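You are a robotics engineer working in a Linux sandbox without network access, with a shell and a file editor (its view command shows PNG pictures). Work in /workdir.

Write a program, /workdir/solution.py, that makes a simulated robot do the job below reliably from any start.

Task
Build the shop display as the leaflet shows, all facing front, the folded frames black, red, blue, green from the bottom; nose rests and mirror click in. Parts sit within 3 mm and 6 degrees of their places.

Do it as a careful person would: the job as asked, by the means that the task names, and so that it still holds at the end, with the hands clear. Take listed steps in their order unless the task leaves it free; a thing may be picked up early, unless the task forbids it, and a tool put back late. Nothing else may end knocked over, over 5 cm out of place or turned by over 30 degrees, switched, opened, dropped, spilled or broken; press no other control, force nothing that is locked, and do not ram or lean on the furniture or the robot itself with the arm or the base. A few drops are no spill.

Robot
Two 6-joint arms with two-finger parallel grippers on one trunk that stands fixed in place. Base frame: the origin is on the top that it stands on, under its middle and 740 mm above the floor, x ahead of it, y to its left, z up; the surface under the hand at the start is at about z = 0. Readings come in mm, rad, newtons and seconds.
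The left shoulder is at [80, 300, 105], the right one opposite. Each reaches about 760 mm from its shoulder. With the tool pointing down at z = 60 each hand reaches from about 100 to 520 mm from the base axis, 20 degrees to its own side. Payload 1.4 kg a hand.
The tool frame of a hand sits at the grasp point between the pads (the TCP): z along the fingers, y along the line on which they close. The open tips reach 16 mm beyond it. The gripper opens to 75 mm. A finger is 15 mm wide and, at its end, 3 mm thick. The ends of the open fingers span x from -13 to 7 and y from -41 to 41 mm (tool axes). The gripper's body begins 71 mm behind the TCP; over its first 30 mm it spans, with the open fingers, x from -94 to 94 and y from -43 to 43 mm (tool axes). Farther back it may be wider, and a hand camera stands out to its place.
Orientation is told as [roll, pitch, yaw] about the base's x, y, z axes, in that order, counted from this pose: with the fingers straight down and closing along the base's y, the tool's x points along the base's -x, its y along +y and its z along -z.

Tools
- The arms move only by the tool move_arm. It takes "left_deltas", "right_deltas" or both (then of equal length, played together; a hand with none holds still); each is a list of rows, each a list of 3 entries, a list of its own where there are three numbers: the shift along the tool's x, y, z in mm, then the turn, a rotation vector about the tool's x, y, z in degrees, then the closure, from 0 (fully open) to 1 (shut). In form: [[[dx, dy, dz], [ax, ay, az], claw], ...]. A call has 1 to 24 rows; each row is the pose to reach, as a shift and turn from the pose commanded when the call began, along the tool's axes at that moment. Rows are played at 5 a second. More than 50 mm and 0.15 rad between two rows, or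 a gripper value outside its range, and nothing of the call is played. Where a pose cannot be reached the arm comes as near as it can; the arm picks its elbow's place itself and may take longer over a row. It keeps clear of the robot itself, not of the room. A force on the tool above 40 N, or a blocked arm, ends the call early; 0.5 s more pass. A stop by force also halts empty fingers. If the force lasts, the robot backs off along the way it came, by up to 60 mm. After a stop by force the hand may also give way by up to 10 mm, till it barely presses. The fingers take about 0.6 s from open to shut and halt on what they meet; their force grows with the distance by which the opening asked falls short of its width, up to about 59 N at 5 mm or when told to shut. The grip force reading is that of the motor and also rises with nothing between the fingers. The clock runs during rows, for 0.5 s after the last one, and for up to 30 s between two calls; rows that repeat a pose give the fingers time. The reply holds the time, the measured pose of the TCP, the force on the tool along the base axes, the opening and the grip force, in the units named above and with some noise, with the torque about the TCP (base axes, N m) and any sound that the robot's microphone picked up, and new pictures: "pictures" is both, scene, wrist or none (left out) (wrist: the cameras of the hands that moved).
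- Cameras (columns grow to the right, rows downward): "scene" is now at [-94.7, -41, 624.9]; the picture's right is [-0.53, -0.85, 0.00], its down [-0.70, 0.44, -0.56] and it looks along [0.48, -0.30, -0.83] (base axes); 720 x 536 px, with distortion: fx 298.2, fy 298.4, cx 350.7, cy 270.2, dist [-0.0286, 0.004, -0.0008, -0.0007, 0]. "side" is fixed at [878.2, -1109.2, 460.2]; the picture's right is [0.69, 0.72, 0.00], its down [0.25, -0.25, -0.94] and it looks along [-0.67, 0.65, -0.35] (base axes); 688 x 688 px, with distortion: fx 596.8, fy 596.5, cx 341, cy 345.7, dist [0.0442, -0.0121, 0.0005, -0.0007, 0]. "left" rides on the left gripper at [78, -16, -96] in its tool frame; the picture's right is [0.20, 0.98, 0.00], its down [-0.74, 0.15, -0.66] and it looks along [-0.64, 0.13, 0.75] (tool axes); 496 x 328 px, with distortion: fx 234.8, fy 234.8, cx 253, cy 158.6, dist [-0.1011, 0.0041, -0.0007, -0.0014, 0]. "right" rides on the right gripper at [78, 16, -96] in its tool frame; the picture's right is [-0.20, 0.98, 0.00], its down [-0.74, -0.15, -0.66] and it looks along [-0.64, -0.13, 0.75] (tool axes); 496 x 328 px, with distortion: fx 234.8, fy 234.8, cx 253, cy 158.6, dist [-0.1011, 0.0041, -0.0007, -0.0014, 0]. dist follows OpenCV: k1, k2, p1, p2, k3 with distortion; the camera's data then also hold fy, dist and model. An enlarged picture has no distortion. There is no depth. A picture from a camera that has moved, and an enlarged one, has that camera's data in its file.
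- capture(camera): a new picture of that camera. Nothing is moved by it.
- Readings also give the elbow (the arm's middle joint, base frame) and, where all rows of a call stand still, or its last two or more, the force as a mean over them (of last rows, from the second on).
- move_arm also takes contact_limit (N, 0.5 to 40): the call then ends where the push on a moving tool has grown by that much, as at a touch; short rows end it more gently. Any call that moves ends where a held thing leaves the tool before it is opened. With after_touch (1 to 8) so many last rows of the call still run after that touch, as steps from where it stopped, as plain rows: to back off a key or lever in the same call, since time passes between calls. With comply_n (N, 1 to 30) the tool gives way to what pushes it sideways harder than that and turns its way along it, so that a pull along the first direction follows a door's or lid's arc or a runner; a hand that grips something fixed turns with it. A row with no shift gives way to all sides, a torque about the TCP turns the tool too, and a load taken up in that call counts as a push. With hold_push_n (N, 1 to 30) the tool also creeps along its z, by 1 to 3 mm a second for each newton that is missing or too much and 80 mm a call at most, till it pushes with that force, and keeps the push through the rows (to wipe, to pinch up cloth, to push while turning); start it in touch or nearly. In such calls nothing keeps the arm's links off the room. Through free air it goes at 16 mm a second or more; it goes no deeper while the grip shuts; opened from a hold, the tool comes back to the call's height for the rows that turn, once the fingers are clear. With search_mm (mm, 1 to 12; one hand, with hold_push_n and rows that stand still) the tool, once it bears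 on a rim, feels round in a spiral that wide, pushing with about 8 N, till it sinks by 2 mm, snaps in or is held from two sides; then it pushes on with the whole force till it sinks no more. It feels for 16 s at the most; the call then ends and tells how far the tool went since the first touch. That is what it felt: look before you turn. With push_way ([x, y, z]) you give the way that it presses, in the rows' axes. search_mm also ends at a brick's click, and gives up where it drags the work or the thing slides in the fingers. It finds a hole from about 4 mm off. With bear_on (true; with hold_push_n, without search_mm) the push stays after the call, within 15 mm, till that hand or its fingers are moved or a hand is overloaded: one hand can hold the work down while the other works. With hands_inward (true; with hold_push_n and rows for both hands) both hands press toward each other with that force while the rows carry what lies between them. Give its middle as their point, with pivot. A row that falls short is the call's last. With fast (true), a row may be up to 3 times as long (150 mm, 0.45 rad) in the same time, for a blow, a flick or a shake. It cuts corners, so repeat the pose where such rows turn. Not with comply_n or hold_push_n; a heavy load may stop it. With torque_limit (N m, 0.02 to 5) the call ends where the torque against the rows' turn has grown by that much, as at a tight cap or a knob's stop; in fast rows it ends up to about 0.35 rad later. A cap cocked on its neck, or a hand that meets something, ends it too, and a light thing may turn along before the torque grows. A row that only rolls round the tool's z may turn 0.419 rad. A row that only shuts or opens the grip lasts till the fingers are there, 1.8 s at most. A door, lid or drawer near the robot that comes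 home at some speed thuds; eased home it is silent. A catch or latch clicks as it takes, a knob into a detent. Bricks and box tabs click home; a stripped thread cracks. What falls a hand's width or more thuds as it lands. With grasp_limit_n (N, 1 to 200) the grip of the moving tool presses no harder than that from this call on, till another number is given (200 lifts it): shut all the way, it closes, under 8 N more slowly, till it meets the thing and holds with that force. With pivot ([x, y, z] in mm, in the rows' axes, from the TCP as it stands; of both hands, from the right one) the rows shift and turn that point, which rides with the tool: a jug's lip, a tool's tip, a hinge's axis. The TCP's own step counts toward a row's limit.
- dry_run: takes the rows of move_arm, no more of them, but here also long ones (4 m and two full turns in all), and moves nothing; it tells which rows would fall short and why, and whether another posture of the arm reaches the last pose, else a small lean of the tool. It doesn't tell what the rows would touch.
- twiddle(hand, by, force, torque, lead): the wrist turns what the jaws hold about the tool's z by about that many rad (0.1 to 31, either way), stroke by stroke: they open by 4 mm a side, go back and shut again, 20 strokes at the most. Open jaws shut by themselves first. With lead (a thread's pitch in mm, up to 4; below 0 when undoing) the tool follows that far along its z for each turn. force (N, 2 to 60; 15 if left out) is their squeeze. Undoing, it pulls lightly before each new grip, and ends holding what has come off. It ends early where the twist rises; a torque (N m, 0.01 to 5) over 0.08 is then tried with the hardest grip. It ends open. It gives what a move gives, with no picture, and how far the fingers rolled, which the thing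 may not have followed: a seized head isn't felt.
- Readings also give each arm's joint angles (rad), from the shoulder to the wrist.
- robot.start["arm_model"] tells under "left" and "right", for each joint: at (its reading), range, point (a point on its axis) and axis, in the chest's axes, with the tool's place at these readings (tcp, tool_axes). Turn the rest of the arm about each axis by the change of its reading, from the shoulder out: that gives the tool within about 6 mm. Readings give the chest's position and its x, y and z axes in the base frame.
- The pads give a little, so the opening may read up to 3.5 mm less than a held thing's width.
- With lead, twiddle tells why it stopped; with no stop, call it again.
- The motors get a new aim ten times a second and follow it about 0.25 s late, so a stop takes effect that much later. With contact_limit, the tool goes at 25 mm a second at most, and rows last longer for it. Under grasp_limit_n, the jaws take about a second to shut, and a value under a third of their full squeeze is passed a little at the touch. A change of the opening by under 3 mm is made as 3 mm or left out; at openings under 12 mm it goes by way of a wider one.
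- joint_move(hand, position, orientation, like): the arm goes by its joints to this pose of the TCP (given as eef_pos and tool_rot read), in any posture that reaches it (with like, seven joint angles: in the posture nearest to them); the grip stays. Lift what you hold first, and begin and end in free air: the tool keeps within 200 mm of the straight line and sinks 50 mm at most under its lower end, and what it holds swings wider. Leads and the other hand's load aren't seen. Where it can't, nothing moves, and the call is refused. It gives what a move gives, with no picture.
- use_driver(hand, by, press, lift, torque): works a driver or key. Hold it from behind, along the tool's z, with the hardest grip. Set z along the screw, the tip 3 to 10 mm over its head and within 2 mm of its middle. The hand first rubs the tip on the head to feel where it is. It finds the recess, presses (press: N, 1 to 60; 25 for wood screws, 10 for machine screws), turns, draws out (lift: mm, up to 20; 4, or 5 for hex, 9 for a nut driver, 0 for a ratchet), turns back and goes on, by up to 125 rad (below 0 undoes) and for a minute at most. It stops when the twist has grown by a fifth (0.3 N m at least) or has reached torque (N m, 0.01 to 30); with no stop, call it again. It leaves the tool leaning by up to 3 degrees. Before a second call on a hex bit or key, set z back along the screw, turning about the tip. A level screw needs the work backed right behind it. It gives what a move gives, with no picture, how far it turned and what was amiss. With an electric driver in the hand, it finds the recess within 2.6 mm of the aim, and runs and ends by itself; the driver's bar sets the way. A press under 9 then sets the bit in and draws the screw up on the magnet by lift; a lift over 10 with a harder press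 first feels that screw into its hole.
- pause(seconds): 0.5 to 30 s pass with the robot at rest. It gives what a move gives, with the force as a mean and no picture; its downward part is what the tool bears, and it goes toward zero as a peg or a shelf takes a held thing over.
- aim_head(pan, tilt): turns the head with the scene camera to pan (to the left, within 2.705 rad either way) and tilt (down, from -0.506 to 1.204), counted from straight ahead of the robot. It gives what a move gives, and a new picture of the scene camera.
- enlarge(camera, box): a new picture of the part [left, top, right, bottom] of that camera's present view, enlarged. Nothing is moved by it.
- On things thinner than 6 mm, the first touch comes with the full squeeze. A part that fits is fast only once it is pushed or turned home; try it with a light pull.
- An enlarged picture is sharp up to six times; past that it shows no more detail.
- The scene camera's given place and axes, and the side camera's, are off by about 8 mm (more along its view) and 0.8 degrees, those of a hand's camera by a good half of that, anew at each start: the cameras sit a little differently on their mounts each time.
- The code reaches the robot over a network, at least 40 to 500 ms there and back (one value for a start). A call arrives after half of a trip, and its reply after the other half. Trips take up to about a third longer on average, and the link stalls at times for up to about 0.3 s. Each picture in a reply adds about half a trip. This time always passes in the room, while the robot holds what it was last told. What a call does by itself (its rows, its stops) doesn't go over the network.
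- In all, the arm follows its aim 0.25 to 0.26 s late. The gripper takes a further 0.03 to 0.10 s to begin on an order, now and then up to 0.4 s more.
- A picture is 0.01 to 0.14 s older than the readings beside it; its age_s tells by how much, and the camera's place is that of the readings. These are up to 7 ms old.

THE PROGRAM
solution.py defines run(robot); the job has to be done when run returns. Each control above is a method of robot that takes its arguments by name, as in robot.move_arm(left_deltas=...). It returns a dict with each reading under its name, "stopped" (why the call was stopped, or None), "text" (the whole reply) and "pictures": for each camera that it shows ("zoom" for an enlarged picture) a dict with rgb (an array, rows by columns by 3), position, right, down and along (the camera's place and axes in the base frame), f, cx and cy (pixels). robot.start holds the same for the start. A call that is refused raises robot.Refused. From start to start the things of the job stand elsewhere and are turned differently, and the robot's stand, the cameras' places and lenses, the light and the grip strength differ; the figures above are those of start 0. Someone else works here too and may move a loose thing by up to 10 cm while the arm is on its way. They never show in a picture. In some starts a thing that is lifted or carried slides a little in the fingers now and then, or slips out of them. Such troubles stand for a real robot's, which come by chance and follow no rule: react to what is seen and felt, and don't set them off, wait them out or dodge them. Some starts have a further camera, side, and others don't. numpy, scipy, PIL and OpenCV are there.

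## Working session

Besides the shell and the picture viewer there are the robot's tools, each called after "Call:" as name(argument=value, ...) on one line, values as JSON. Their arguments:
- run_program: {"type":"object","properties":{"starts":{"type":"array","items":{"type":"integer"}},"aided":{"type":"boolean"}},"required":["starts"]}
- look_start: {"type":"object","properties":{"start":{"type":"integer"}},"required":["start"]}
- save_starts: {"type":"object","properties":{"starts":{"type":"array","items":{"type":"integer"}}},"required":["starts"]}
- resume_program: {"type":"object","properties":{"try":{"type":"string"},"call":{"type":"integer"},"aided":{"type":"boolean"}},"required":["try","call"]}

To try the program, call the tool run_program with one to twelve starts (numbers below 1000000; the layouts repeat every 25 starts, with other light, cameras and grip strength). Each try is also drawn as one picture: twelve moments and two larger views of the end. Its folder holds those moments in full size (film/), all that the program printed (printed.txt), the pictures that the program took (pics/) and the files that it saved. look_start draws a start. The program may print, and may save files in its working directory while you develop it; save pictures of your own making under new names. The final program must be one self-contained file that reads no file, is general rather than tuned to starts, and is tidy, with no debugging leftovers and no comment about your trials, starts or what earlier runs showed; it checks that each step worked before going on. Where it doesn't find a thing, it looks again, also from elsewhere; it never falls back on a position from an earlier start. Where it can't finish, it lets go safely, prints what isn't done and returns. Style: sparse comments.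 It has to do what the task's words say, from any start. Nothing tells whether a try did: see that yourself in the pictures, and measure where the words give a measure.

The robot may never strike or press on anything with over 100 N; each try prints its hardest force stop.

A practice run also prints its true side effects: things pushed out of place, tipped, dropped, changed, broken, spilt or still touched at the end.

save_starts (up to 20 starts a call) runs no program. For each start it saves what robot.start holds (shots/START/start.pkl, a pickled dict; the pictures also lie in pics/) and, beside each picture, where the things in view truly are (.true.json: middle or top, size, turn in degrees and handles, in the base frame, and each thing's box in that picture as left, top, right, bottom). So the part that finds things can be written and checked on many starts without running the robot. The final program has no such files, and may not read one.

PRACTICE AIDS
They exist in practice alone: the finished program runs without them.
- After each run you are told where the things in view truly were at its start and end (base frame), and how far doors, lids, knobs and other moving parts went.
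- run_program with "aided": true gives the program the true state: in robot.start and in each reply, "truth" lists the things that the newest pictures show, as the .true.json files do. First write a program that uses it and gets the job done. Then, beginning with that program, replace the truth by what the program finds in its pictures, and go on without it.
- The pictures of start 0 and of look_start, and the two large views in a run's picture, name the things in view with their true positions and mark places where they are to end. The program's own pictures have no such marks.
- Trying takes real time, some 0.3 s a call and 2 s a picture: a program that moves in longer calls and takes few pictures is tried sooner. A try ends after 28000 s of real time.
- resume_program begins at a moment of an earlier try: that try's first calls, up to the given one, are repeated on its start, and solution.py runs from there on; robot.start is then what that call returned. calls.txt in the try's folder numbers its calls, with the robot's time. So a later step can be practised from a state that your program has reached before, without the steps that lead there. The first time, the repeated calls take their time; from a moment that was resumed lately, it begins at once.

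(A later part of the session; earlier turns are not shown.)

```bash
cd /workdir && cat src/b_vision.py
```

```text
# ---------------------------------------------------------------- solids and scenes

class Paint:
    """Rough colour of a material on level and on upright faces."""

    def __init__(self, top, side, creases=True, edges=True):
        self.top, self.side = np.array(top, float), np.array(side, float)
        self.creases, self.edges = creases, edges


BENCH = Paint((55, 130, 95), (55, 130, 95))
WHITE = Paint((220, 218, 210), (135, 135, 125))
WALNUT = Paint((110, 72, 52), (35, 22, 15))
BEECH = Paint((220, 170, 90), (150, 103, 40))
BRASS = Paint((195, 150, 45), (160, 120, 35), creases=False)
FINGER = Paint((48, 48, 48), (42, 42, 42), creases=False)
UNKNOWN = Paint((0, 0, 0), (0, 0, 0), edges=False)


class Solid:
    """Convex body between two outlines with equally many corners."""

    def __init__(self, a, b, paint):
        a, b = np.array(a, float), np.array(b, float)
        n = len(a)
        a1, b1 = np.roll(a, -1, 0), np.roll(b, -1, 0)
        normals = np.vstack([np.cross(b1 - a, b - a1), np.cross(a - a[0], a1 - a[0]).sum(0),
                             np.cross(b - b[0], b1 - b[0]).sum(0)])
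        normals /= np.linalg.norm(normals, axis=1, keepdims=True)
        on = np.vstack([(a + b + a1 + b1) / 4, a.mean(0), b.mean(0)])
        self.corners = np.vstack([a, b])
        self.centre = self.corners.mean(0)
        normals *= np.sign(((on - self.centre) * normals).sum(1))[:, None]
        self.normals, self.offsets = normals, (normals * on).sum(1)
        self.radius = np.linalg.norm(self.corners - self.centre, axis=1).max()
        i = np.arange(n)
        self.edges = np.concatenate([np.stack(e, 1) for e in ((a, a1), (b, b1), (a, b))])
        self.sides = np.concatenate([np.c_[i, i * 0 + n], np.c_[i, i * 0 + n + 1], np.c_[i, i - 1] % n])
        self.paint = paint


def block(x0, x1, y0, y1, z0, z1, paint, inset0=0.0, inset1=0.0):
    def ring(z, d):
        return [(x0 + d, y0 + d, z), (x1 - d, y0 + d, z), (x1 - d, y1 - d, z), (x0 + d, y1 - d, z)]
    return Solid(ring(z0, inset0), ring(z1, inset1), paint)


def prism(outline, axis, lo, hi, paint):
    return Solid(np.insert(np.array(outline, float), axis, lo, 1), np.insert(np.array(outline, float), axis, hi, 1), paint)


def rod(p, q, radius, paint, n=12, up=(0.3, 0.5, 0.8)):
    """Prism from p to q; radius may be a pair (across, along up)."""
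    p, q = np.array(p, float), np.array(q, float)
    u = unit(np.cross(q - p, up))
    v = unit(np.cross(u, q - p))
    a = (np.arange(n) + 0.5) * 2 * math.pi / n
    ru, rv = np.broadcast_to(radius, 2) / math.cos(math.pi / n)
    ring = np.outer(np.cos(a) * ru, u) + np.outer(np.sin(a) * rv, v)
    return Solid(p + ring, q + ring, paint)


def tube(points, radius, paint, up=(1, 0, 0), closed=False):
    """Six-sided bar through the points; radius is a pair (across, along up)."""
    points = np.array(points, float)
    ends = np.pad(points, ((1, 1), (0, 0)), 'wrap' if closed else 'edge')
    a, rings = np.arange(6) * math.pi / 3, []
    for p, along in zip(points, ends[2:] - ends[:-2]):
        u = unit(np.cross(along, up))
        rings.append(p + np.outer(np.sin(a) * radius[0] / 0.866, u) + np.outer(np.cos(a) * radius[1], unit(np.cross(u, along))))
    return [Solid(a, b, paint) for a, b in zip(rings, rings[1:] + rings[:closed])]


def pierced(x0, x1, y0, y1, z0, z1, holes, paint):
    """Slab with holes (x0, x1, y0, y1) whose spans along y do not overlap unless they are equal."""
    solids, y = [], y0
    for span in sorted({h[2:] for h in holes}):
        solids.append(block(x0, x1, y, span[0], z0, z1, paint))
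        x = x0
        for h in sorted(h for h in holes if h[2:] == span):
            solids.append(block(x, h[0], *span, z0, z1, paint))
            x = h[1]
        solids.append(block(x, x1, *span, z0, z1, paint))
        y = span[1]
    return solids + [block(x0, x1, y, y1, z0, z1, paint)]


class Shape:
    """Union of convex solids, packed for ray casting; a simpler hull may stand in for it in collision checks."""

    def __init__(self, solids, hull=None):
        self.hull = Shape(hull) if hull else self
        most = max(len(s.normals) for s in solids)
        fill = [np.minimum(np.arange(most), len(s.normals) - 1) for s in solids]
        self.normals = np.array([s.normals[i] for s, i in zip(solids, fill)])
        self.offsets = np.array([s.offsets[i] for s, i in zip(solids, fill)])
        self.centres = np.array([s.centre for s in solids])
        self.radii = np.array([s.radius for s in solids])
        self.top = np.array([s.paint.top for s in solids])
        self.side = np.array([s.paint.side for s in solids])
        self.creases = np.array([s.paint.creases for s in solids])
        self.known = np.array([s.paint.edges for s in solids])
        self.edges = np.concatenate([s.edges for s in solids])
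        self.edge_normals = np.concatenate([s.normals[s.sides] for s in solids])
        self.edge_known = np.concatenate([np.full(len(s.edges), s.paint.edges) for s in solids])
        self.corners = np.concatenate([s.corners for s in solids])
        self.low, self.high = self.corners.min(0), self.corners.max(0)
        self.middle, self.radius = (self.low + self.high) / 2, np.linalg.norm(self.high - self.low) / 2
        points = np.concatenate([np.linspace(a, b, int(np.linalg.norm(b - a) / 6) + 2) for a, b in self.edges])
        self.points = points[np.unique(np.round(points / 2), axis=0, return_index=True)[1]]

    def cast(self, origin, rays):
        """Distance, solid and face normal of the first hit of each unit ray."""
        depth, solid, normal = np.full(len(rays), np.inf), np.zeros(len(rays), int), np.zeros((len(rays), 3))
        with np.errstate(divide='ignore', invalid='ignore'):
            a, b = (self.low - origin) / rays, (self.high - origin) / rays
            near = np.flatnonzero(np.maximum(np.minimum(a, b).max(1), 0) <= np.maximum(a, b).min(1))
            if not len(near):
                return depth, solid, normal
            to = self.centres - origin
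            along = rays[near] @ to.T
            i, s = np.nonzero(((to ** 2).sum(1) - along ** 2 < self.radii ** 2) & (along > -self.radii))
            i = near[i]
            slope = np.einsum('pmk,pk->pm', self.normals[s], rays[i])
            t = (self.offsets - self.normals @ origin)[s] / slope
        enter = np.where(slope < 0, t, -np.inf)
        face = enter.argmax(1)
        first = enter[np.arange(len(i)), face]
        hit = np.flatnonzero((first > 1) & (first <= np.where(slope >= 0, t, np.inf).min(1)))
        hit = hit[np.argsort(-first[hit])]
        depth[i[hit]], solid[i[hit]], normal[i[hit]] = first[hit], s[hit], self.normals[s[hit], face[hit]]
        return depth, solid, normal

    def clearance(self, points, most):
        """Lower bound of the least distance from the points to the shape, negative inside."""
        points = points[((points > self.low - most) & (points < self.high + most)).all(1)]
        planes = points @ self.normals.reshape(-1, 3).T - self.offsets.ravel()
        return planes.reshape(len(points), *self.offsets.shape).max(2).min(initial=most)


def distance(these, those, most):
    """Least distance, up to most, between two lists of (shape, pose); the bench counts among those."""
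    least = min([most] + [(a.hull.corners @ A[2, :3]).min() + A[2, 3] for a, A in these])
    middles = [np.array([apply(T, s.middle) for s, T in group]).reshape(-1, 3) for group in (these, those)]
    radii = [np.array([s.radius for s, _ in group]) for group in (these, those)]
    near = np.linalg.norm(middles[0][:, None] - middles[1], axis=2) < radii[0][:, None] + radii[1] + most
    for i, j in zip(*np.nonzero(near)):
        a, b, T = these[i][0].hull, those[j][0].hull, inv(those[j][1]) @ these[i][1]
        corners = apply(T, a.corners)
        if (corners.min(0) < b.high + least).all() and (corners.max(0) > b.low - least).all():
            least = min(least, b.clearance(apply(T, a.points), most), a.clearance(apply(inv(T), b.points), most))
        if least <= 0:
            break
    return least


def spread(shift, turn):
    """Covariance of a pose from its deviations in mm and degrees."""
    return np.diag(np.r_[np.broadcast_to(shift, 3), np.radians(np.broadcast_to(turn, 3))] ** 2)


def step_of(A, B):
    """Shift and turn from pose A to pose B in A's axes."""
    D = inv(A) @ B
    return np.r_[D[:3, 3], rotvec(D[:3, :3])]


def moved(T, d):
    return T @ pose(d[:3], rot(d[3:]))


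class Node:
    """A rigid thing with a pose relative to its parent."""

    def __init__(self, name, shape=None, T=None, parent=None):
        self.name, self.shape = name, shape
        self.T, self.parent = np.eye(4) if T is None else T, parent

    def world(self):
        return self.T if self.parent is None else self.parent.world() @ self.T

    def line(self):
        return [self] + (self.parent.line() if self.parent else [])

    def attach(self, parent):
        W = self.world()
        self.parent, self.T = parent, W if parent is None else inv(parent.world()) @ W

    def placed(self):
        return self.shape, self.world()

    def sensitivity(self):
        return np.eye(6)

    def correct(self, step):
        self.T = moved(self.T, step)


def trace(bodies, origin, rays):
    """What each ray meets first: distance, body (-1 for the bench), expected colour, and what is known of it."""
    with np.errstate(divide='ignore'):
        depth = np.where(rays[:, 2] < 0, -origin[2] / rays[:, 2], 1e4) + 3
    which, colour = np.full(len(rays), -1), np.tile(BENCH.top, (len(rays), 1))
    known, creases = np.ones(len(rays), bool), np.ones(len(rays), bool)
    for k, body in enumerate(bodies):
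        W, shape = body.world(), body.shape
        d, solid, normal = shape.cast(apply(inv(W), origin), rays @ W[:3, :3])
        i = np.flatnonzero(d < depth)
        s = solid[i]
        lit = np.clip(normal[i] @ W[2, :3], -0.3, 1)[:, None]
        depth[i], which[i], known[i], creases[i] = d[i], k, shape.known[s], shape.creases[s]
        colour[i] = shape.side[s] + lit * (shape.top[s] - shape.side[s])
    return depth, which, colour, known, creases


# ---------------------------------------------------------------- pictures and pose fitting

def camera_pose(picture):
    return pose(picture['position'], ortho(np.array([picture['right'], picture['down'], picture['along']]).T))


class View:
    """A picture together with the node of the camera that took it."""

    def __init__(self, picture, camera):
        self.camera = camera
        self.rgb = picture['rgb']
        self.smooth = cv2.GaussianBlur(self.rgb.astype(np.float32), (0, 0), 0.8)
        self.size = np.array(self.rgb.shape[1::-1])
        self.f = np.array([picture['f'], picture.get('fy', picture['f'])])
        self.centre = np.array([picture['cx'], picture['cy']]) - PIXEL_MIDDLE
        self.dist = np.array(picture.get('dist', np.zeros(5)), float)

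    def project(self, points):
        """Pixel positions and depths of points in the base frame."""
        p = apply(inv(self.camera.world()), points)
        z = np.maximum(p[..., 2], 1.0)
        x, y = p[..., 0] / z, p[..., 1] / z
        k1, k2, p1, p2, _ = self.dist
        r2 = np.minimum(x * x + y * y, 3.5)
        s = 1 + k1 * r2 + k2 * r2 * r2
        uv = np.stack([x * s + 2 * p1 * x * y + p2 * (r2 + 2 * x * x), y * s + p1 * (r2 + 2 * y * y) + 2 * p2 * x * y], -1)
        return uv * self.f + self.centre, p[..., 2]

    def rays(self, uv):
        goal = (uv - self.centre) / self.f
        p = goal.copy()
        k1, k2, p1, p2, _ = self.dist
        for _ in range(12 if self.dist.any() else 0):
            x, y = p.T
            r2 = np.minimum(x * x + y * y, 3.5)
            drift = np.c_[2 * p1 * x * y + p2 * (r2 + 2 * x * x), p1 * (r2 + 2 * y * y) + 2 * p2 * x * y]
            p = (goal - drift) / (1 + k1 * r2 + k2 * r2 * r2)[:, None]
        d = np.c_[p, np.ones(len(p))] @ self.camera.world()[:3, :3].T
        return d / np.linalg.norm(d, axis=1, keepdims=True)

    def inside(self, points, margin=3):
        uv, z = self.project(points)
        return (z > 15) & (uv > margin).all(-1) & (uv < self.size - 1 - margin).all(-1)

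    def read(self, uv, image=None):
        uv = uv.astype(np.float32)
        return cv2.remap(self.smooth if image is None else image, uv[..., 0], uv[..., 1], cv2.INTER_LINEAR,
                         borderMode=cv2.BORDER_REPLICATE)


PIXEL_MIDDLE = 0.5
PLAIN = 0.85


def tone(rgb):
    return np.log(rgb + 30.0)


def hue(tones):
    """What a shadow leaves of a tone."""
    return tones - tones.mean(-1, keepdims=True)


def agreement(seen, expected):
    """From 0 to 1, how well each row of seen changes of tone matches its expected one."""
    size = np.linalg.norm(expected, axis=1, keepdims=True) + 1e-6
    part = np.einsum('nsc,nc->ns', seen, expected) / size
    return np.clip((part - 0.04) / (0.35 * size), 0, 1) * np.clip(part / (np.linalg.norm(seen, axis=2) + 1e-6), 0, 1) ** 3


class Marks:
    """Points on the edges of one body that a view should show, with the colours expected beside them."""

    def __init__(self, view, body, bodies, spacing):
        self.view, self.body = view, body
        W, shape, eye = body.world(), body.shape, view.camera.world()[:3, 3]
        facing = np.einsum('ejk,ek->ej', shape.edge_normals, apply(inv(W), eye) - shape.edges.mean(1))
        edge = np.flatnonzero((facing.max(1) > 0) & shape.edge_known)
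        ends, z = view.project(apply(W, shape.edges[edge]))
        length = np.linalg.norm(ends[:, 1] - ends[:, 0], axis=1)
        count = np.where((z.max(1) > 15) & (length > 2.5), np.clip(np.round(length / spacing), 1, 250), 0).astype(int)
        share = (np.arange(count.sum()) - np.repeat(np.cumsum(count) - count, count) + 0.5) / np.repeat(count, count)
        self.edge, self.share = np.repeat(edge, count), share
        self.keep(view.inside(apply(W, self.local())))
        points = apply(W, self.local())
        along = np.diff(shape.edges[self.edge], axis=1)[:, 0] @ W[:3, :3].T
        self.uv, z = view.project(points)
        tangent = view.project(points + 0.1 * along / np.linalg.norm(along, axis=1, keepdims=True))[0] - self.uv
        self.normal = tangent[:, ::-1] * [1, -1] / np.maximum(np.linalg.norm(tangent, axis=1, keepdims=True), 1e-9)
        self.scale = z / view.f[0]
        n = len(points)
        rays = view.rays(np.concatenate([self.uv + k * self.normal for k in (-0.02, 0.02, -2, 2, -5, 5)]))
        depth, which, colour, known, creases = (v.reshape(6, n, *v.shape[1:]) for v in trace(bodies, eye, rays))
        own = which == bodies.index(body)
        touches = own[:2] & (np.abs(depth[:2] - np.linalg.norm(points - eye, axis=1)) < 0.6)
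        sheer = np.linalg.norm(tone(colour[1]) - tone(colour[0]), axis=1)
        self.contrast = tone(colour[3]) - tone(colour[2])
        self.change = colour[3] - colour[2]
        steady = np.linalg.norm(tone(colour[2:4]) - tone(colour[:2]), axis=2).max(0) < 0.5 * sheer
        soft = own[:2].all(0) & ~creases[:2].any(0)
        self.keep(touches.any(0) & (sheer > 0.22) & steady & known.all(0) & ~soft)

    def keep(self, mask):
        for name in ('edge', 'share', 'uv', 'normal', 'scale', 'contrast', 'change'):
            if hasattr(self, name):
                setattr(self, name, getattr(self, name)[mask])

    def local(self, shape=None):
        ends = (shape or self.body.shape).edges[self.edge]
        return ends[:, 0] + self.share[:, None] * (ends[:, 1] - ends[:, 0])

    def offsets(self, shape=None):
        """How far each mark has moved across its edge since it was laid, in pixels."""
        return ((self.view.project(apply(self.body.world(), self.local(shape)))[0] - self.uv) * self.normal).sum(1)

    def jacobian(self, free):
        points = apply(self.body.world(), self.local())
        uv = self.view.project(points)[0]
        g = np.stack([((self.view.project(points + 0.01 * e)[0] - uv) * self.normal).sum(1) / 0.01 for e in np.eye(3)], 1)
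        self.pull = (g * self.scale[:, None] @ self.body.world()[:3, :3]) ** 2
        J = np.zeros((len(points), 6 * len(free)))
        for k, node in enumerate(free):
            sign = (node in self.body.line()) - (node in self.view.camera.line())
            if sign:
                W = node.world()
                J[:, 6 * k:6 * k + 6] = sign * np.c_[g @ W[:3, :3], np.cross(points - W[:3, 3], g) @ W[:3, :3]]
        return J

    def scan(self, reach):
        """How well the picture bears out each mark at every offset, and the best-placed offset near each."""
        s = np.arange(-reach - 2, reach + 3)
        line = self.uv[:, None] + s[None, :, None] * self.normal[:, None]
        tangent = (self.normal[:, ::-1] * [1, -1])[:, None]
        profile = sum(self.view.read(line + k * tangent) for k in (-1.5, 0, 1.5)) / 3
        seen = tone(profile[:, 4:]) - tone(profile[:, :-4])
        quality, change = agreement(seen, self.contrast), profile[:, 2:] - profile[:, :-2]
        by_hue = agreement(hue(seen), hue(self.contrast)) * (np.linalg.norm(hue(self.contrast), axis=1, keepdims=True) > 0.4)
        quality = np.maximum(quality, 0.8 * by_hue)
        slope = np.linalg.norm(change, axis=2)
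        before, here, after = slope[:, :-2], slope[:, 1:-1], slope[:, 2:]
        peak = (here >= before) & (here > after) & (here > 0) & ((line[:, 2:-2] > 1) & (line[:, 2:-2] < self.view.size - 2)).all(2)
        fine = np.clip(0.5 * (before - after) / np.minimum(before - 2 * here + after, -1e-6), -0.5, 0.5)
        return quality * peak, s[2:-2] + fine * peak


class Fit:
    """Moves the free nodes, within their joint uncertainty, till the edges of the shown bodies match the views."""

    def __init__(self, views, bodies, shown, free, cov):
        self.views, self.bodies, self.shown, self.free = views, bodies, shown, free
        self.start = [node.T.copy() for node in free]
        self.before, self.cov, self.prior = cov, cov, np.linalg.inv(cov)
        self.marks, self.support, self.score = [], {}, 0.0

    def drift(self):
        return np.concatenate([step_of(T, node.T) for T, node in zip(self.start, self.free)])

    def shift(self, x):
        for k, node in enumerate(self.free):
            node.T = moved(node.T, x[6 * k:6 * k + 6])

    def undo(self):
        for T, node in zip(self.start, self.free):
            node.T = T.copy()

    def lay(self, shown, spacing):
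        marks = (Marks(v, b, self.bodies, spacing) for v in self.views for b in shown
                 if v.inside(apply(b.world(), b.shape.hull.points)).any())
        self.marks = [m for m in marks if len(m.edge)]
        return sum(len(m.edge) for m in self.marks) > 5

    def search(self, shown, tries=1200):
        """Stochastic search of the uncertainty that is left for the poses that most edges bear out."""
        if not self.lay(shown, 9):
            return
        rng = np.random.default_rng(len(self.marks))
        root = np.linalg.cholesky((self.cov + self.cov.T) / 2)
        J = np.vstack([m.jacobian(self.free) for m in self.marks]) @ root
        width = np.linalg.norm(J, axis=1)
        reach = int(np.clip(3 * np.percentile(width, 90), 6, 90))
        quality = np.vstack([m.scan(reach)[0] for m in self.marks]).astype(np.float32)
        pick = rng.permutation(len(J))[:500]
        J, quality = J[pick], quality[pick]
        _, sizes, axes = np.linalg.svd(J, full_matrices=False)
        axes = axes[:int(np.clip((sizes > 0.6 * len(J) ** 0.5).sum(), 2, 12))]
        J = J @ axes.T
        size, best, blur = 1.0, np.zeros((1, len(axes))), max(np.median(width) / 4, 1.2)
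        while True:
            field = quality.copy()
            for k in range(1, min(int(2.5 * blur), reach) + 1):
                near = np.float32(math.exp(-0.5 * (k / blur) ** 2))
                field[:, k:] = np.maximum(field[:, k:], near * quality[:, :-k])
                field[:, :-k] = np.maximum(field[:, :-k], near * quality[:, k:])
            for _ in range(2):
                x = best[rng.integers(len(best), size=tries)] + size * rng.standard_normal((tries, len(axes)))
                x[:len(best)] = best
                at = np.clip(np.rint(x @ J.T).astype(np.int32) + reach, 0, 2 * reach)
                score = field[np.arange(len(J)), at].sum(1) - 0.5 * (x ** 2).sum(1)
                best = x[np.argsort(-score)[:tries // 40]]
                size *= 0.7
            if blur <= 1.2:
                break
            blur = max(blur * 0.6, 1.2)
        self.shift(root @ axes.T @ best[0])

    def refine(self, shown, reach):
        """Robust least squares on the nearest fitting edges; tells whether there were any."""
        self.support, self.score = {}, 0.0
        if not self.lay(shown, 7):
            return False
        quality, where = (np.vstack(v) for v in zip(*[m.scan(reach) for m in self.marks]))
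        J = np.vstack([m.jacobian(self.free) for m in self.marks])
        drift, x = self.drift(), np.zeros(J.shape[1])
        for blur in np.geomspace(reach / 2, 0.8, 9):
            miss = where - (J @ x)[:, None]
            like = quality / (1 + (miss / blur) ** 2) ** 2
            at = np.arange(len(J)), like.argmax(1)
            weight = like[at] / max(blur, 1.2) ** 2
            info = J.T @ (J * weight[:, None]) + self.prior
            x = np.linalg.solve(info, J.T @ (weight * where[at]) - self.prior @ drift)
        self.shift(x)
        self.cov = np.linalg.inv(info)
        good = (quality[at] > 0.25) & (np.abs(where[at] - J @ x) < 1.3)
        self.score = float(like[at].sum())
        for m, met in zip(self.marks, np.split(good, np.cumsum([len(m.edge) for m in self.marks]))):
            plain = np.clip(np.linalg.norm(m.contrast, axis=1) / PLAIN, 0, 1) ** 2
            m.good, counts = met, np.c_[np.ones(len(met)), m.pull] * np.maximum(met, plain)[:, None]
            self.support[m.body] = self.support.get(m.body, 0) + np.array([met @ counts, counts.sum(0)])
        return True

    def laid(self, body):
        return self.support[body][1, 0] if body in self.support else 0

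    def share(self, *bodies):
        """Share of the expected edge points of these bodies (or of all) that were found."""
        met, laid = sum((self.support.get(b, 0) for b in bodies or self.shown), np.zeros((2, 4)))[:, 0]
        return met / max(laid, 12)

    def firmness(self, body):
        """The like share among the points that pin the body along whichever of its axes is worst borne out."""
        met, laid = self.support.get(body, np.zeros((2, 4)))
        return min([self.share(body)] + list(1.25 * (met[1:] + 1.2) / (laid[1:] + 2)))


class Belief:
    """One covariance over the errors of the arms, the cameras and the things, narrowed by every fit."""

    def __init__(self):
        self.cov, self.spans = np.zeros((0, 0)), {}

    def reset(self, node, cov):
        """Forgets what was known of the node's error."""
        if node not in self.spans:
            self.spans[node] = slice(len(self.cov), len(self.cov) + len(cov))
            self.cov = np.pad(self.cov, (0, len(cov)))
        self.cov[self.spans[node]] = self.cov[:, self.spans[node]] = 0
        self.loosen(node, cov)

    def loosen(self, node, cov):
        self.cov[self.spans[node], self.spans[node]] += cov

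    def fade(self, node, keep, cov):
        """Lets the node's errors lose memory: so much of each is kept, the rest is drawn anew."""
        self.cov[self.spans[node]] *= keep[:, None]
        self.cov[:, self.spans[node]] *= keep
        self.loosen(node, cov * (1 - keep ** 2))

    def link(self, nodes):
        link = np.zeros((6 * len(nodes), len(self.cov)))
        for k, node in enumerate(nodes):
            link[6 * k:6 * k + 6, self.spans[node]] = node.sensitivity()
        return link

    def fit(self, views, bodies, shown):
        used = {node for end in shown + [v.camera for v in views] for node in end.line()}
        free = [node for node in self.spans if node in used]
        link = self.link(free)
        return Fit(views, bodies, shown, free, link @ self.cov @ link.T + np.kron(np.eye(len(free)), spread(0.12, 0.05)))

    def accept(self, fit):
        drift = fit.drift()
        fit.undo()
        gain = self.cov @ self.link(fit.free).T @ fit.prior
        self.cov -= gain @ (fit.before - fit.cov) @ gain.T
        self.cov = (self.cov + self.cov.T) / 2
        step = gain @ drift
        for node, span in self.spans.items():
            node.correct(step[span])

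    def doubt(self, body, other, point=(0, 0, 0)):
        """Standard deviations, along the base axes, of a point of the body relative to the other body."""
        p = apply(body.world(), point)
        nodes = [n for n in self.spans if (n in body.line()) != (n in other.line())]
        blocks = []
        for node in nodes:
            W = node.world()
            blocks.append(np.c_[W[:3, :3], np.cross(W[:3, :3].T, p - W[:3, 3]).T] * (1 if node in body.line() else -1))
        J = np.hstack(blocks) @ self.link(nodes)
        return np.sqrt(np.diag(J @ self.cov @ J.T))
```

```bash
cd /workdir && cat src/c_parts.py exp/dev.py exp/lib.py; cat exp/sum.py; cat exp/say.sh; ls runs | tail -30
```

```text
# ---------------------------------------------------------------- the parts (mm; x to the front, z up)

MIDDLE = -15.0
PANEL_Y = 83.0
RUN, RISE = 58.0, 30.0
SLAB = 5.5
REST_HOLES = (-75, -10, 55, 120)
FRAME_COLOURS = ('black', 'red', 'blue', 'green')


def around(c, size):
    return c - size / 2, c + size / 2


def peg(x, length, width, z0, z1, paint, chamfer=1.5):
    """Upright peg from z0 to its chamfered end at z1."""
    span, neck = around(x, length) + around(0, width), z1 - math.copysign(chamfer, z1 - z0)
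    return [block(*span, z0, neck, paint), block(*span, neck, z1, paint, 0, chamfer)]


def plinth_shape():
    holes = [around(x, 30.8) + around(MIDDLE + y, 8.8) for x in (-85, 75) for y in (-PANEL_Y, PANEL_Y)]
    holes += [around(132, 4.8) + around(MIDDLE, 90.8), around(-90, 8.6) + around(100, 8.6)]
    floor = block(-145, 145, -120, 120, -20, -12, Paint((40, 28, 22), WALNUT.side))
    return Shape(pierced(-145, 145, -120, 120, -12, 0, holes, WALNUT) + [floor], [block(-145, 145, -120, 120, -20, 0, WALNUT)])


def shelf_shape():
    holes = [around(2, 16.8) + around(y, 8.8) for y in (-PANEL_Y, PANEL_Y)] + [around(12, 6.6) + around(0, 8.6)]
    lips = [block(-22, -19, -96, 96, SLAB, 10.4, WHITE), block(19.2, 22, -96, 96, SLAB, 10.4, BRASS)]
    return Shape(pierced(-22, 22, -96, 96, 0, SLAB, holes, WHITE) + lips, [block(-22, 22, -96, 96, 0, SLAB, WHITE)] + lips)


def panel_shape():
    solids = [block(-127, -105, -4, 4, 0, 139, BEECH)]
    for k in range(4):
        top = 16 + k * RISE
        solids += [block(69 - k * RUN, 127 - k * RUN, -4, 4, 0, top, BEECH)] + peg(107.1 - k * RUN, 16, 8, top, top + 10.2, BEECH, 1.4)
    for s in (-1, 1):
        outline = [(-116 + s * x, z) for x, z in ((11, 139), (2.4, 139), (2.4, 160), (3.5, 161), (11, 161))]
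        solids.append(prism(outline, 1, -4, 4, BEECH))
    return Shape(solids + peg(-73.5, 30, 8, 0, -12, BEECH) + peg(86.5, 30, 8, 0, -12, BEECH))


def rest_shape():
    half = [(10.5, 0), (9.5, 9), (5.6, 14.9), (2, 18)]
    return Shape([prism(half + [(-y, z) for y, z in half[::-1]], 0, -5.5, 5.5, BRASS)] + peg(0, 6, 8, 0, -5, BRASS, 1))


MIRROR_DISC = pose([-9.35, 0, 159.2], ry(-15))


def mirror_shape():
    c, n = MIRROR_DISC[:3, 3], MIRROR_DISC[:3, 0]
    bright, shaded = Paint(BRASS.top, BRASS.top, creases=False), Paint((100, 68, 40), (100, 68, 40))
    stand = [rod([0, 0, 0.8], [0, 0, 4.5], 8.75, shaded, 16), rod([0, 0, 4.5], [0, 0, 4.9], 8.95, bright, 40), rod([0, 0, 0], [0, 0, 128], 3.8, BRASS)]
    disc = [rod(c - 3.65 * n, c + 3.65 * n, (21, 34.8), BRASS, 24, (0, 0, 1)), rod(c, c + 3.8 * n, (19, 32.8), UNKNOWN, 12, (0, 0, 1))]
    return Shape(stand + disc + peg(0, 8, 8, 0, -10, shaded))


def board_shape(width, height):
    y = width / 2
    return Shape([block(-2, 2, -y, y, 0, height, WHITE), block(1, 2.05, 2 - y, y - 2, 2, height - 2, UNKNOWN)])


def holder_shape(length, width, holes):
    span = around(0, length) + around(0, width)
    floor = block(*span, 0, 3, Paint((70, 70, 66), WHITE.side))
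    holes = [around(x, along) + around(0, across) for x, along, across in holes]
    return Shape(pierced(*span, 3, 13.3, holes, WHITE) + [floor], [block(*span, 0, 13.3, WHITE)])


def frame_shape(half_width, half_height, squareness, bridge, top, side):
    """Folded spectacles; the origin lies under the bridge."""
    paint = Paint(top, side, creases=False)
    t = (np.arange(16) + 0.5) * math.pi / 8
    y, z = (np.sign(v) * np.abs(v) ** (2 / squareness) for v in (np.cos(t), np.sin(t)))
    y, z = 34.6 + half_width * y, 1.95 + half_height * (1 + z)
    inner, outer = 35.6 - half_width, 32.6 + half_width
    solids = tube([(0, -inner, bridge - 2), (1, -3, bridge), (1, 3, bridge), (0, inner, bridge - 2)], (1.95, 2.3), paint)
    for s, fold in ((1, 8), (-1, 0)):
        hinge, along = np.array([-9.65, s * 66.1, 31.7]), rz(fold) @ [0, -s, 0] * [-1, 1, 1]
        solids += tube(np.c_[-y ** 2 / 910, s * y, z], (1.95, 2.3), paint, closed=True)
        solids += tube([(-4, s * outer, 31.7), (-5, s * 66.5, 31.7), hinge], (2, 2.2), paint, (0, 0, 1))
        solids += tube([hinge + d * along - [0, 0, drop] for d, drop in ((0, 0), (82, 0), (98, 7.2), (121, 29.6))], (2.6, 1.7), paint)
    halves = [(3.3, 13), (-2, 69), (-12, 69), (-19, 13)], [(3.3, -13), (-23, -13), (-28.5, -55), (-12, -69), (-2, -69)]
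    return Shape(solids, [prism(half, 2, 0, 2 * half_height + 4, paint) for half in halves] + [block(-23, 3.3, -13, 13, 19, 36, paint)])


SHAPES = {
    'plinth': plinth_shape(), 'shelf': shelf_shape(), 'panel': panel_shape(), 'rest': rest_shape(), 'mirror': mirror_shape(),
    'header': board_shape(200, 70), 'plate': board_shape(90, 36),
    'rack': Shape([block(*around(0, 239), *around(0, 88.6), 0, 15.3, WHITE)]),
    'strip': holder_shape(316, 44, [(-140, 8.6, 8.6)] + [(x, 6.6, 8.6) for x in REST_HOLES]),
    'header holder': holder_shape(28, 220, [(0, 4.8, 200.8)]), 'plate holder': holder_shape(28, 120, [(0, 4.8, 90.8)]),
    'black': frame_shape(25.7, 19.1, 3.9, 30.4, (55, 48, 45), (25, 22, 20)),
    'red': frame_shape(26.1, 17.5, 2.75, 28, (185, 35, 28), (100, 20, 15)),
    'blue': frame_shape(24.7, 21, 2.1, 33, (50, 62, 150), (20, 25, 85)),
    'green': frame_shape(25.7, 19.1, 3.9, 30.4, (45, 112, 55), (18, 55, 28)),
}

KITS = {
    'plinth': [('plinth', 0, 0, 20)],
    'rack': [('rack', 0, 0, 0), ('panel', -2, 28, 16), ('panel', -2, -28, 16)],
    'strip': [('strip', 0, 0, 0), ('mirror', -140, 0, 13.3)] + [('rest', x, 0, 13.3) for x in REST_HOLES],
    'header': [('header holder', 0, 0, 0), ('header', 0, 0, 3)],
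    'plate': [('plate holder', 0, 0, 0), ('plate', 0, 0, 3)],
}


# ---------------------------------------------------------------- the robot's own body

def finger_shape(s):
    """In the tool's axes, with the pad at y = 0."""
    cuts = ((16, -5.2, 6, 0.15, 3), (0.5, -17.6, 7, 0, 4.95), (-14.6, -30.8, 8.3, 0.85, 6.7), (-50, -63, 9.2, 2.75, 20.8))
    rings = [[(back, s * a, z), (front, s * a, z), (front, s * b, z), (back, s * b, z)] for z, back, front, a, b in cuts]
    root = block(-100, 9.3, *sorted((s * 2, s * 25)), -66, -50, UNKNOWN)
    heel = prism([(-50, -32), (-100, -47), (-100, -50), (-50, -50)], 1, *sorted((s * 2, s * 12)), UNKNOWN)
    return Shape([Solid(a, b, FINGER) for a, b in zip(rings, rings[1:])] + [root, heel])


def hand_shape(s):
    return Shape([block(-98, 11, -43, 43, -82, -64, UNKNOWN), block(-98, -70, -15, 15, -106, -82, UNKNOWN),
                  rod([-44, 0, -82], [-44, 0, -190], 30, UNKNOWN, 8), rod([-20, 0, -122], [80, s * 16, -118], 5, UNKNOWN, 4),
                  rod([80, s * 16.4, -100], [96, s * 19.6, -119], 13, UNKNOWN, 4, (0, 1, 0))])


def link_shapes(base):
    """Shapes that ride on the first four joints, as they lie with the arm at REFERENCE."""
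    def limb(*rods):
        return Shape([rod(base + p, base + q, r, UNKNOWN, 8) for p, q, r in rods])
    return [limb(([0, 0, 0], [0, 0, 70], 40), ([20, -45, 105], [20, 45, 105], 42)),
            limb(([20, 0, 105], [20, 0, 369], 34), ([20, -42, 369], [20, 42, 369], 40)),
            limb(([20, 0, 369], [50, 0, 440], 40), ([30, 0, 429], [265, 0, 429], 33)),
            limb(([265, -42, 429], [265, 42, 429], 40), ([339, 0, 460], [339, 0, 535], 38), ([265, 0, 440], [339, 0, 490], 30))]


import pickle, time, os, sys
np.set_printoptions(precision=2, suppress=True, linewidth=200)

class Logged:
    """Development wrapper: records calls, readings and pictures."""
    def __init__(self, robot):
        self._r = robot
        self.start = robot.start
        self.Refused = robot.Refused
        self.f = open('log.pkl', 'wb')
        self.tag = ''
        self.n = 0
        self._save('start', {}, robot.start)
    def _save(self, name, kw, r):
        d = {k: v for k, v in r.items() if k != 'pictures'}
        d['pictures'] = {c: dict(p, rgb=cv2.imencode('.png', p['rgb'])[1]) for c, p in (r.get('pictures') or {}).items()}
        pickle.dump(dict(n=self.n, name=name, kw=kw, r=d, tag=self.tag, t=time.time()), self.f)
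        self.f.flush()
    def note(self, name, **kw):
        pickle.dump(dict(n=self.n, name=name, kw=kw, r={'pictures': {}}, tag=self.tag, t=time.time()), self.f)
        self.f.flush()
    def __getattr__(self, name):
        fn = getattr(self._r, name)
        def call(**kw):
            r = fn(**kw)
            self.n += 1
            self._save(name, kw, r)
            return r
        return call


import json
def fmt(w):
    if isinstance(w, np.ndarray) and w.shape == (6,): return '[%.1f %.1f %.1f | %.1f %.1f %.1f]' % (*w[:3], *np.degrees(w[3:]))
    if isinstance(w, (float, np.floating)): return '%.2f' % w
    return str(w)
LOG = {}
def say(*words):
    r = LOG['robot']
    with open('say.txt', 'a') as f: f.write('%d %s\n' % (r.n, ' '.join(map(fmt, words))))
def _say(self, *w):
    if w[0] == 'trouble' and not isinstance(w[1], Trouble):
        import traceback
        say(traceback.format_exc())
    say(*w)
Job.say = _say
_learn = Rig.learn
_picture = Rig.picture
def picture(self, *a, **k):
    v = _picture(self, *a, **k)
    v.n = LOG['robot'].n if 'robot' in LOG else 0
    return v
Rig.picture = picture
_play = Arm.play
def play(self, aims, **o):
    try: _play(self, aims, **o)
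    finally:
        if 'robot' in LOG: LOG['robot'].note('aims', side=self.side, aims=np.array(aims), q=self.q, sag=self.sag, drag=self.drag.copy(), by=sys._getframe(1).f_code.co_name, goal=sys._getframe(1).f_locals.get('q'))
Arm.play = play
def learn(self, views, shown, focus=None):
    if 'robot' in LOG:
        with open('state_%04d.pkl' % LOG['robot'].n, 'wb') as f: self.focus = focus; Saver(f).dump((self, views, shown))
    t = time.process_time()
    fit = _learn(self, views, shown, focus)
    if 'robot' in LOG:
        say('  look %.1fs' % (time.process_time() - t), ' '.join('%s:%d/%d' % (b.name[:6], 100 * fit.firmness(b), fit.laid(b)) for b in fit.support if fit.laid(b) > 10))
        ims = []
        for v in views:
            im = v.rgb.copy()
            for m in fit.marks:
                if m.view is v:
                    for p, g in zip(v.project(apply(m.body.world(), m.local()))[0], getattr(m, 'good', [1] * len(m.edge))):
                        cv2.circle(im, tuple(np.round(p * 16).astype(int).tolist()), 12, (0, 255, 255) if g else (255, 0, 255), -1, cv2.LINE_AA, 4)
            ims.append(cv2.resize(im, (int(im.shape[1] * 480 / im.shape[0]), 480), interpolation=cv2.INTER_CUBIC))
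        cv2.imwrite('look_%04d.jpg' % LOG['robot'].n, np.hstack(ims)[:, :, ::-1])
    return fit
Rig.learn = learn

class Saver(pickle.Pickler):
    def persistent_id(self, o):
        if isinstance(o, type) and globals().get(o.__name__) is o: return 'class', o.__name__
        if isinstance(o, Logged): return 'robot', ''
        if isinstance(o, Fit): return 'big', ''
        if isinstance(o, np.ndarray) and o.ndim == 3 and o.shape[0] > 200 and o.shape[1] > 200 and o.shape[2] == 3: return 'big', ''
        if isinstance(o, Shape):
            for k, s in SHAPES.items():
                if s is o: return 'shape', k
class Loader(pickle.Unpickler):
    def persistent_load(self, p):
        return {'class': lambda: globals()[p[1]], 'robot': lambda: LOG.get('robot'), 'shape': lambda: SHAPES[p[1]], 'big': lambda: None}[p[0]]()

def run(robot):
    import traceback
    cfg = json.load(open('/workdir/dev.json'))
    robot = LOG['robot'] = Logged(robot)
    if cfg.get('from') and robot.start.get('clock', 1) > 0:
        job, first, robot.n = Loader(open(cfg['from'], 'rb')).load()
        if cfg.get('patch'): exec(cfg['patch'])
    else:
        job, first = Job(robot), 0
    try:
        for k, step in list(enumerate(job.steps()))[first:cfg.get('stop', 99)] + [(None, None)]:
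            k = cfg.get('stop', 99) if k is None else k
            with open('ckpt_%02d_call%d.pkl' % (k, robot.n), 'wb') as f: Saver(f).dump((job, k, robot.n))
            if step is None: break
            say('==', k, *step)
            if not job.attempt(*step):
                say('note', 'GAVE UP'); print('gave up'); break
        if cfg.get('stop', 99) == 99: job.finish()
    except Exception:
        say(traceback.format_exc())
        print('failed')
    with open('end.pkl', 'wb') as f: Saver(f).dump((job, None, robot.n))
from util import *
import glob as _g
for _f in sorted(_g.glob('/workdir/src/[a-z]_*.py')): exec(compile(open(_f).read(),_f,'exec'))
_s=open('/workdir/exp/vis.py').read(); exec(_s[_s.index('def rectify'):])
class Still:
    class Refused(Exception): pass
    def __init__(s,k): s.start=pickle.load(open(f'/workdir/shots/{k}/start.pkl','rb'))
class Rep:
    def __init__(s,L): s.start=dict(L[0]['r'],pictures={p['kind']:p for p in pics(L[:1])})
def at(rig,L,n):
    r=[e['r'] for e in L if e['n']<=n and 'right_eef_pos' in e['r']][-1]
    for a in rig.arms: a.read(r)
def why(arm,q,width,load=None,but=()):
    rig=arm.rig; names=['upper','fore','wrist','hand','f1','f2','load']
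    B=[b for b in rig.bodies() if b not in but and b not in arm.links and arm.hand not in b.line()]
    O=[(b.name,b.placed()) for b in B]+[('pole',(POLE,np.eye(4))),('behind',(BEHIND,np.eye(4)))]
    out=[]
    for n,p in zip(names,arm.outline(q,width,load)):
        d0=distance([p],[],30); out.append((d0,n,'bench'))
        out+=[(d,n,m) for m,o in O for d in [distance([p],[o],30)] if d<d0]
    return 'm%.2f(J%d) '%(arm.chain.margin(q),1+np.minimum(q-arm.chain.low,arm.chain.high-q).argmin())+' '.join('%s-%s:%.1f'%(n,m,d) for d,n,m in sorted(out)[:4] if d<22)
_s=open('/workdir/exp/dev.py').read(); LOG={}
exec(_s[_s.index('class Logged'):_s.index('import json')]); exec(_s[_s.index('class Saver'):_s.index('def run(')])
def ckpt(run,name='end'):
    return Loader(open(glob.glob(f'/workdir/runs/{run}*/{name}*.pkl')[0],'rb')).load()[0]

_logs={}
def logof(run):
    d=glob.glob(f'/workdir/runs/{run}*')[0]
    if d not in _logs: _logs.clear(); _logs[d]=load(d+'/log.pkl')
    return d,_logs[d]
def state(run,n):
    """rig, views, shown as they were before the look that ended with call n"""
    d,L=logof(run)
    rig,views,shown=Loader(open(f'{d}/state_{n:04d}.pkl','rb')).load()
    for v in views:
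        v.rgb=pics([e for e in L if e['n']==v.n and e['r']['pictures']])[0]['rgb']; v.smooth=cv2.GaussianBlur(v.rgb.astype(np.float32),(0,0),0.8)
    return rig,views,shown
def states(run): return sorted(int(f[-8:-4]) for f in glob.glob(logof(run)[0]+'/state_*.pkl'))
def drawn(fit,views,h=480):
    ims=[]
    for v in views:
        im=v.rgb.copy()
        for m in fit.marks:
            if m.view is v:
                for p,g in zip(v.project(apply(m.body.world(),m.local()))[0],getattr(m,'good',[1]*len(m.edge))):
                    cv2.circle(im,tuple(np.round(p*16).astype(int).tolist()),12,(0,255,255) if g else (255,0,255),-1,cv2.LINE_AA,4)
        ims.append(cv2.resize(im,(int(im.shape[1]*h/im.shape[0]),h),interpolation=cv2.INTER_CUBIC))
    return np.hstack(ims)
def told(fit): return ' '.join('%s:%d,%d/%d'%(b.name[:6],100*fit.firmness(b),100*fit.share(b),fit.laid(b)) for b in fit.support if fit.laid(b)>10)
import sys,glob,re
for pat in sys.argv[1:]:
  for d in sorted(glob.glob('/workdir/runs/%s*'%pat)):
    print('##',d.split('/')[-1]); out=''; L=open(d+'/say.txt').read().split('\n')
    for i,l in enumerate(L):
        w=l.split()
        if len(w)<2: continue
        nums=[float(x) for x in re.findall(r'-?\d+\.\d*',l)]
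        if w[1]=='==': out+=('\n' if len(out.split('\n')[-1])>150 else ' ')+'[%s %s]'%(w[0],''.join(w[3:]).replace('install','')[:10])
        elif w[1]=='hover': out+='h'
        elif w[1]=='relay': out+=' R'
        elif w[1]=='lost': out+='?'
        elif w[1]=='haul': out+='D'
        elif w[1]=='press': out+='p'
        elif w[1]=='held' and (max(map(abs,nums[:3]))>3.5 or max(map(abs,nums[3:]))>3.5): out+=' held'+l[l.index('['):]
        elif w[1]=='seated':
            out+='S' if 'snap' in l else 's'
            if max(map(abs,nums[:3]))>1.6 or max(map(abs,nums[3:6]))>2.5 or nums[6]<0.45: out+=l[l.index('['):].replace(' ',',').replace(',|,','|')
            h=' '.join(w[11:]).replace('snap','')
            if h: out+='<'+h+'>'
        elif w[1]=='inspected': out+=' '.join(w[3:])
        elif w[1]=='trouble': out+=' !%s %s! '%(w[0],' '.join(w[2:])[:70])
        elif w[1]=='note': out+=' {%s %s} '%(w[0],' '.join(w[2:])[:90])
        elif w[1]=='Traceback':
            j=i+1
            while L[j].startswith(' '): j+=1
            out+='\n  FAIL %s '%w[0]+'>'.join(re.findall(r', in (\w+)','\n'.join(L[i:j]))[1:])+': '+L[j][:150].replace('<run_path>.','')
    print(out)
#!/bin/bash
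# say.sh RUN [from] : compact log; looks show only the least firm bodies
python - "$@" <<'P'
import sys,glob,re
d=glob.glob('/workdir/runs/%s*'%sys.argv[1])[0]; a=int(sys.argv[2]) if len(sys.argv)>2 else 0; b=int(sys.argv[3]) if len(sys.argv)>3 else 9999
cur=''; n=0
for l in open(d+'/say.txt'):
    w=l.split()
    if w and w[0].isdigit(): n=int(w[0])
    if not a<=n<=b: continue
    if len(w)>2 and w[1] in('plan','grasp'): cur=w[2][:6]
    if len(w)>1 and w[1]=='look':
        it=re.findall(r'(\w+) ?:(\d+)/(\d+)',l)
        print(n,'  look',' '.join('%s:%s/%s'%i for i in it if int(i[1])<50 or (i[0]==cur and cur not in('shelf','rest','panel'))))
    else: print(l.rstrip()[:200])
P
027_start0
028_start26
028_start27
028_start28
028_start29
028_start30
029_start34
030_start27
030_start34
031_start27
032_start28
032_start29
032_start52
032_start55
033_start75
033_start76
033_start77
033_start78
033_start79
033_start80
033_start81
033_start82
034_start101
034_start102
034_start103
034_start106
034_start83
034_start84
034_start85
034_start86
```

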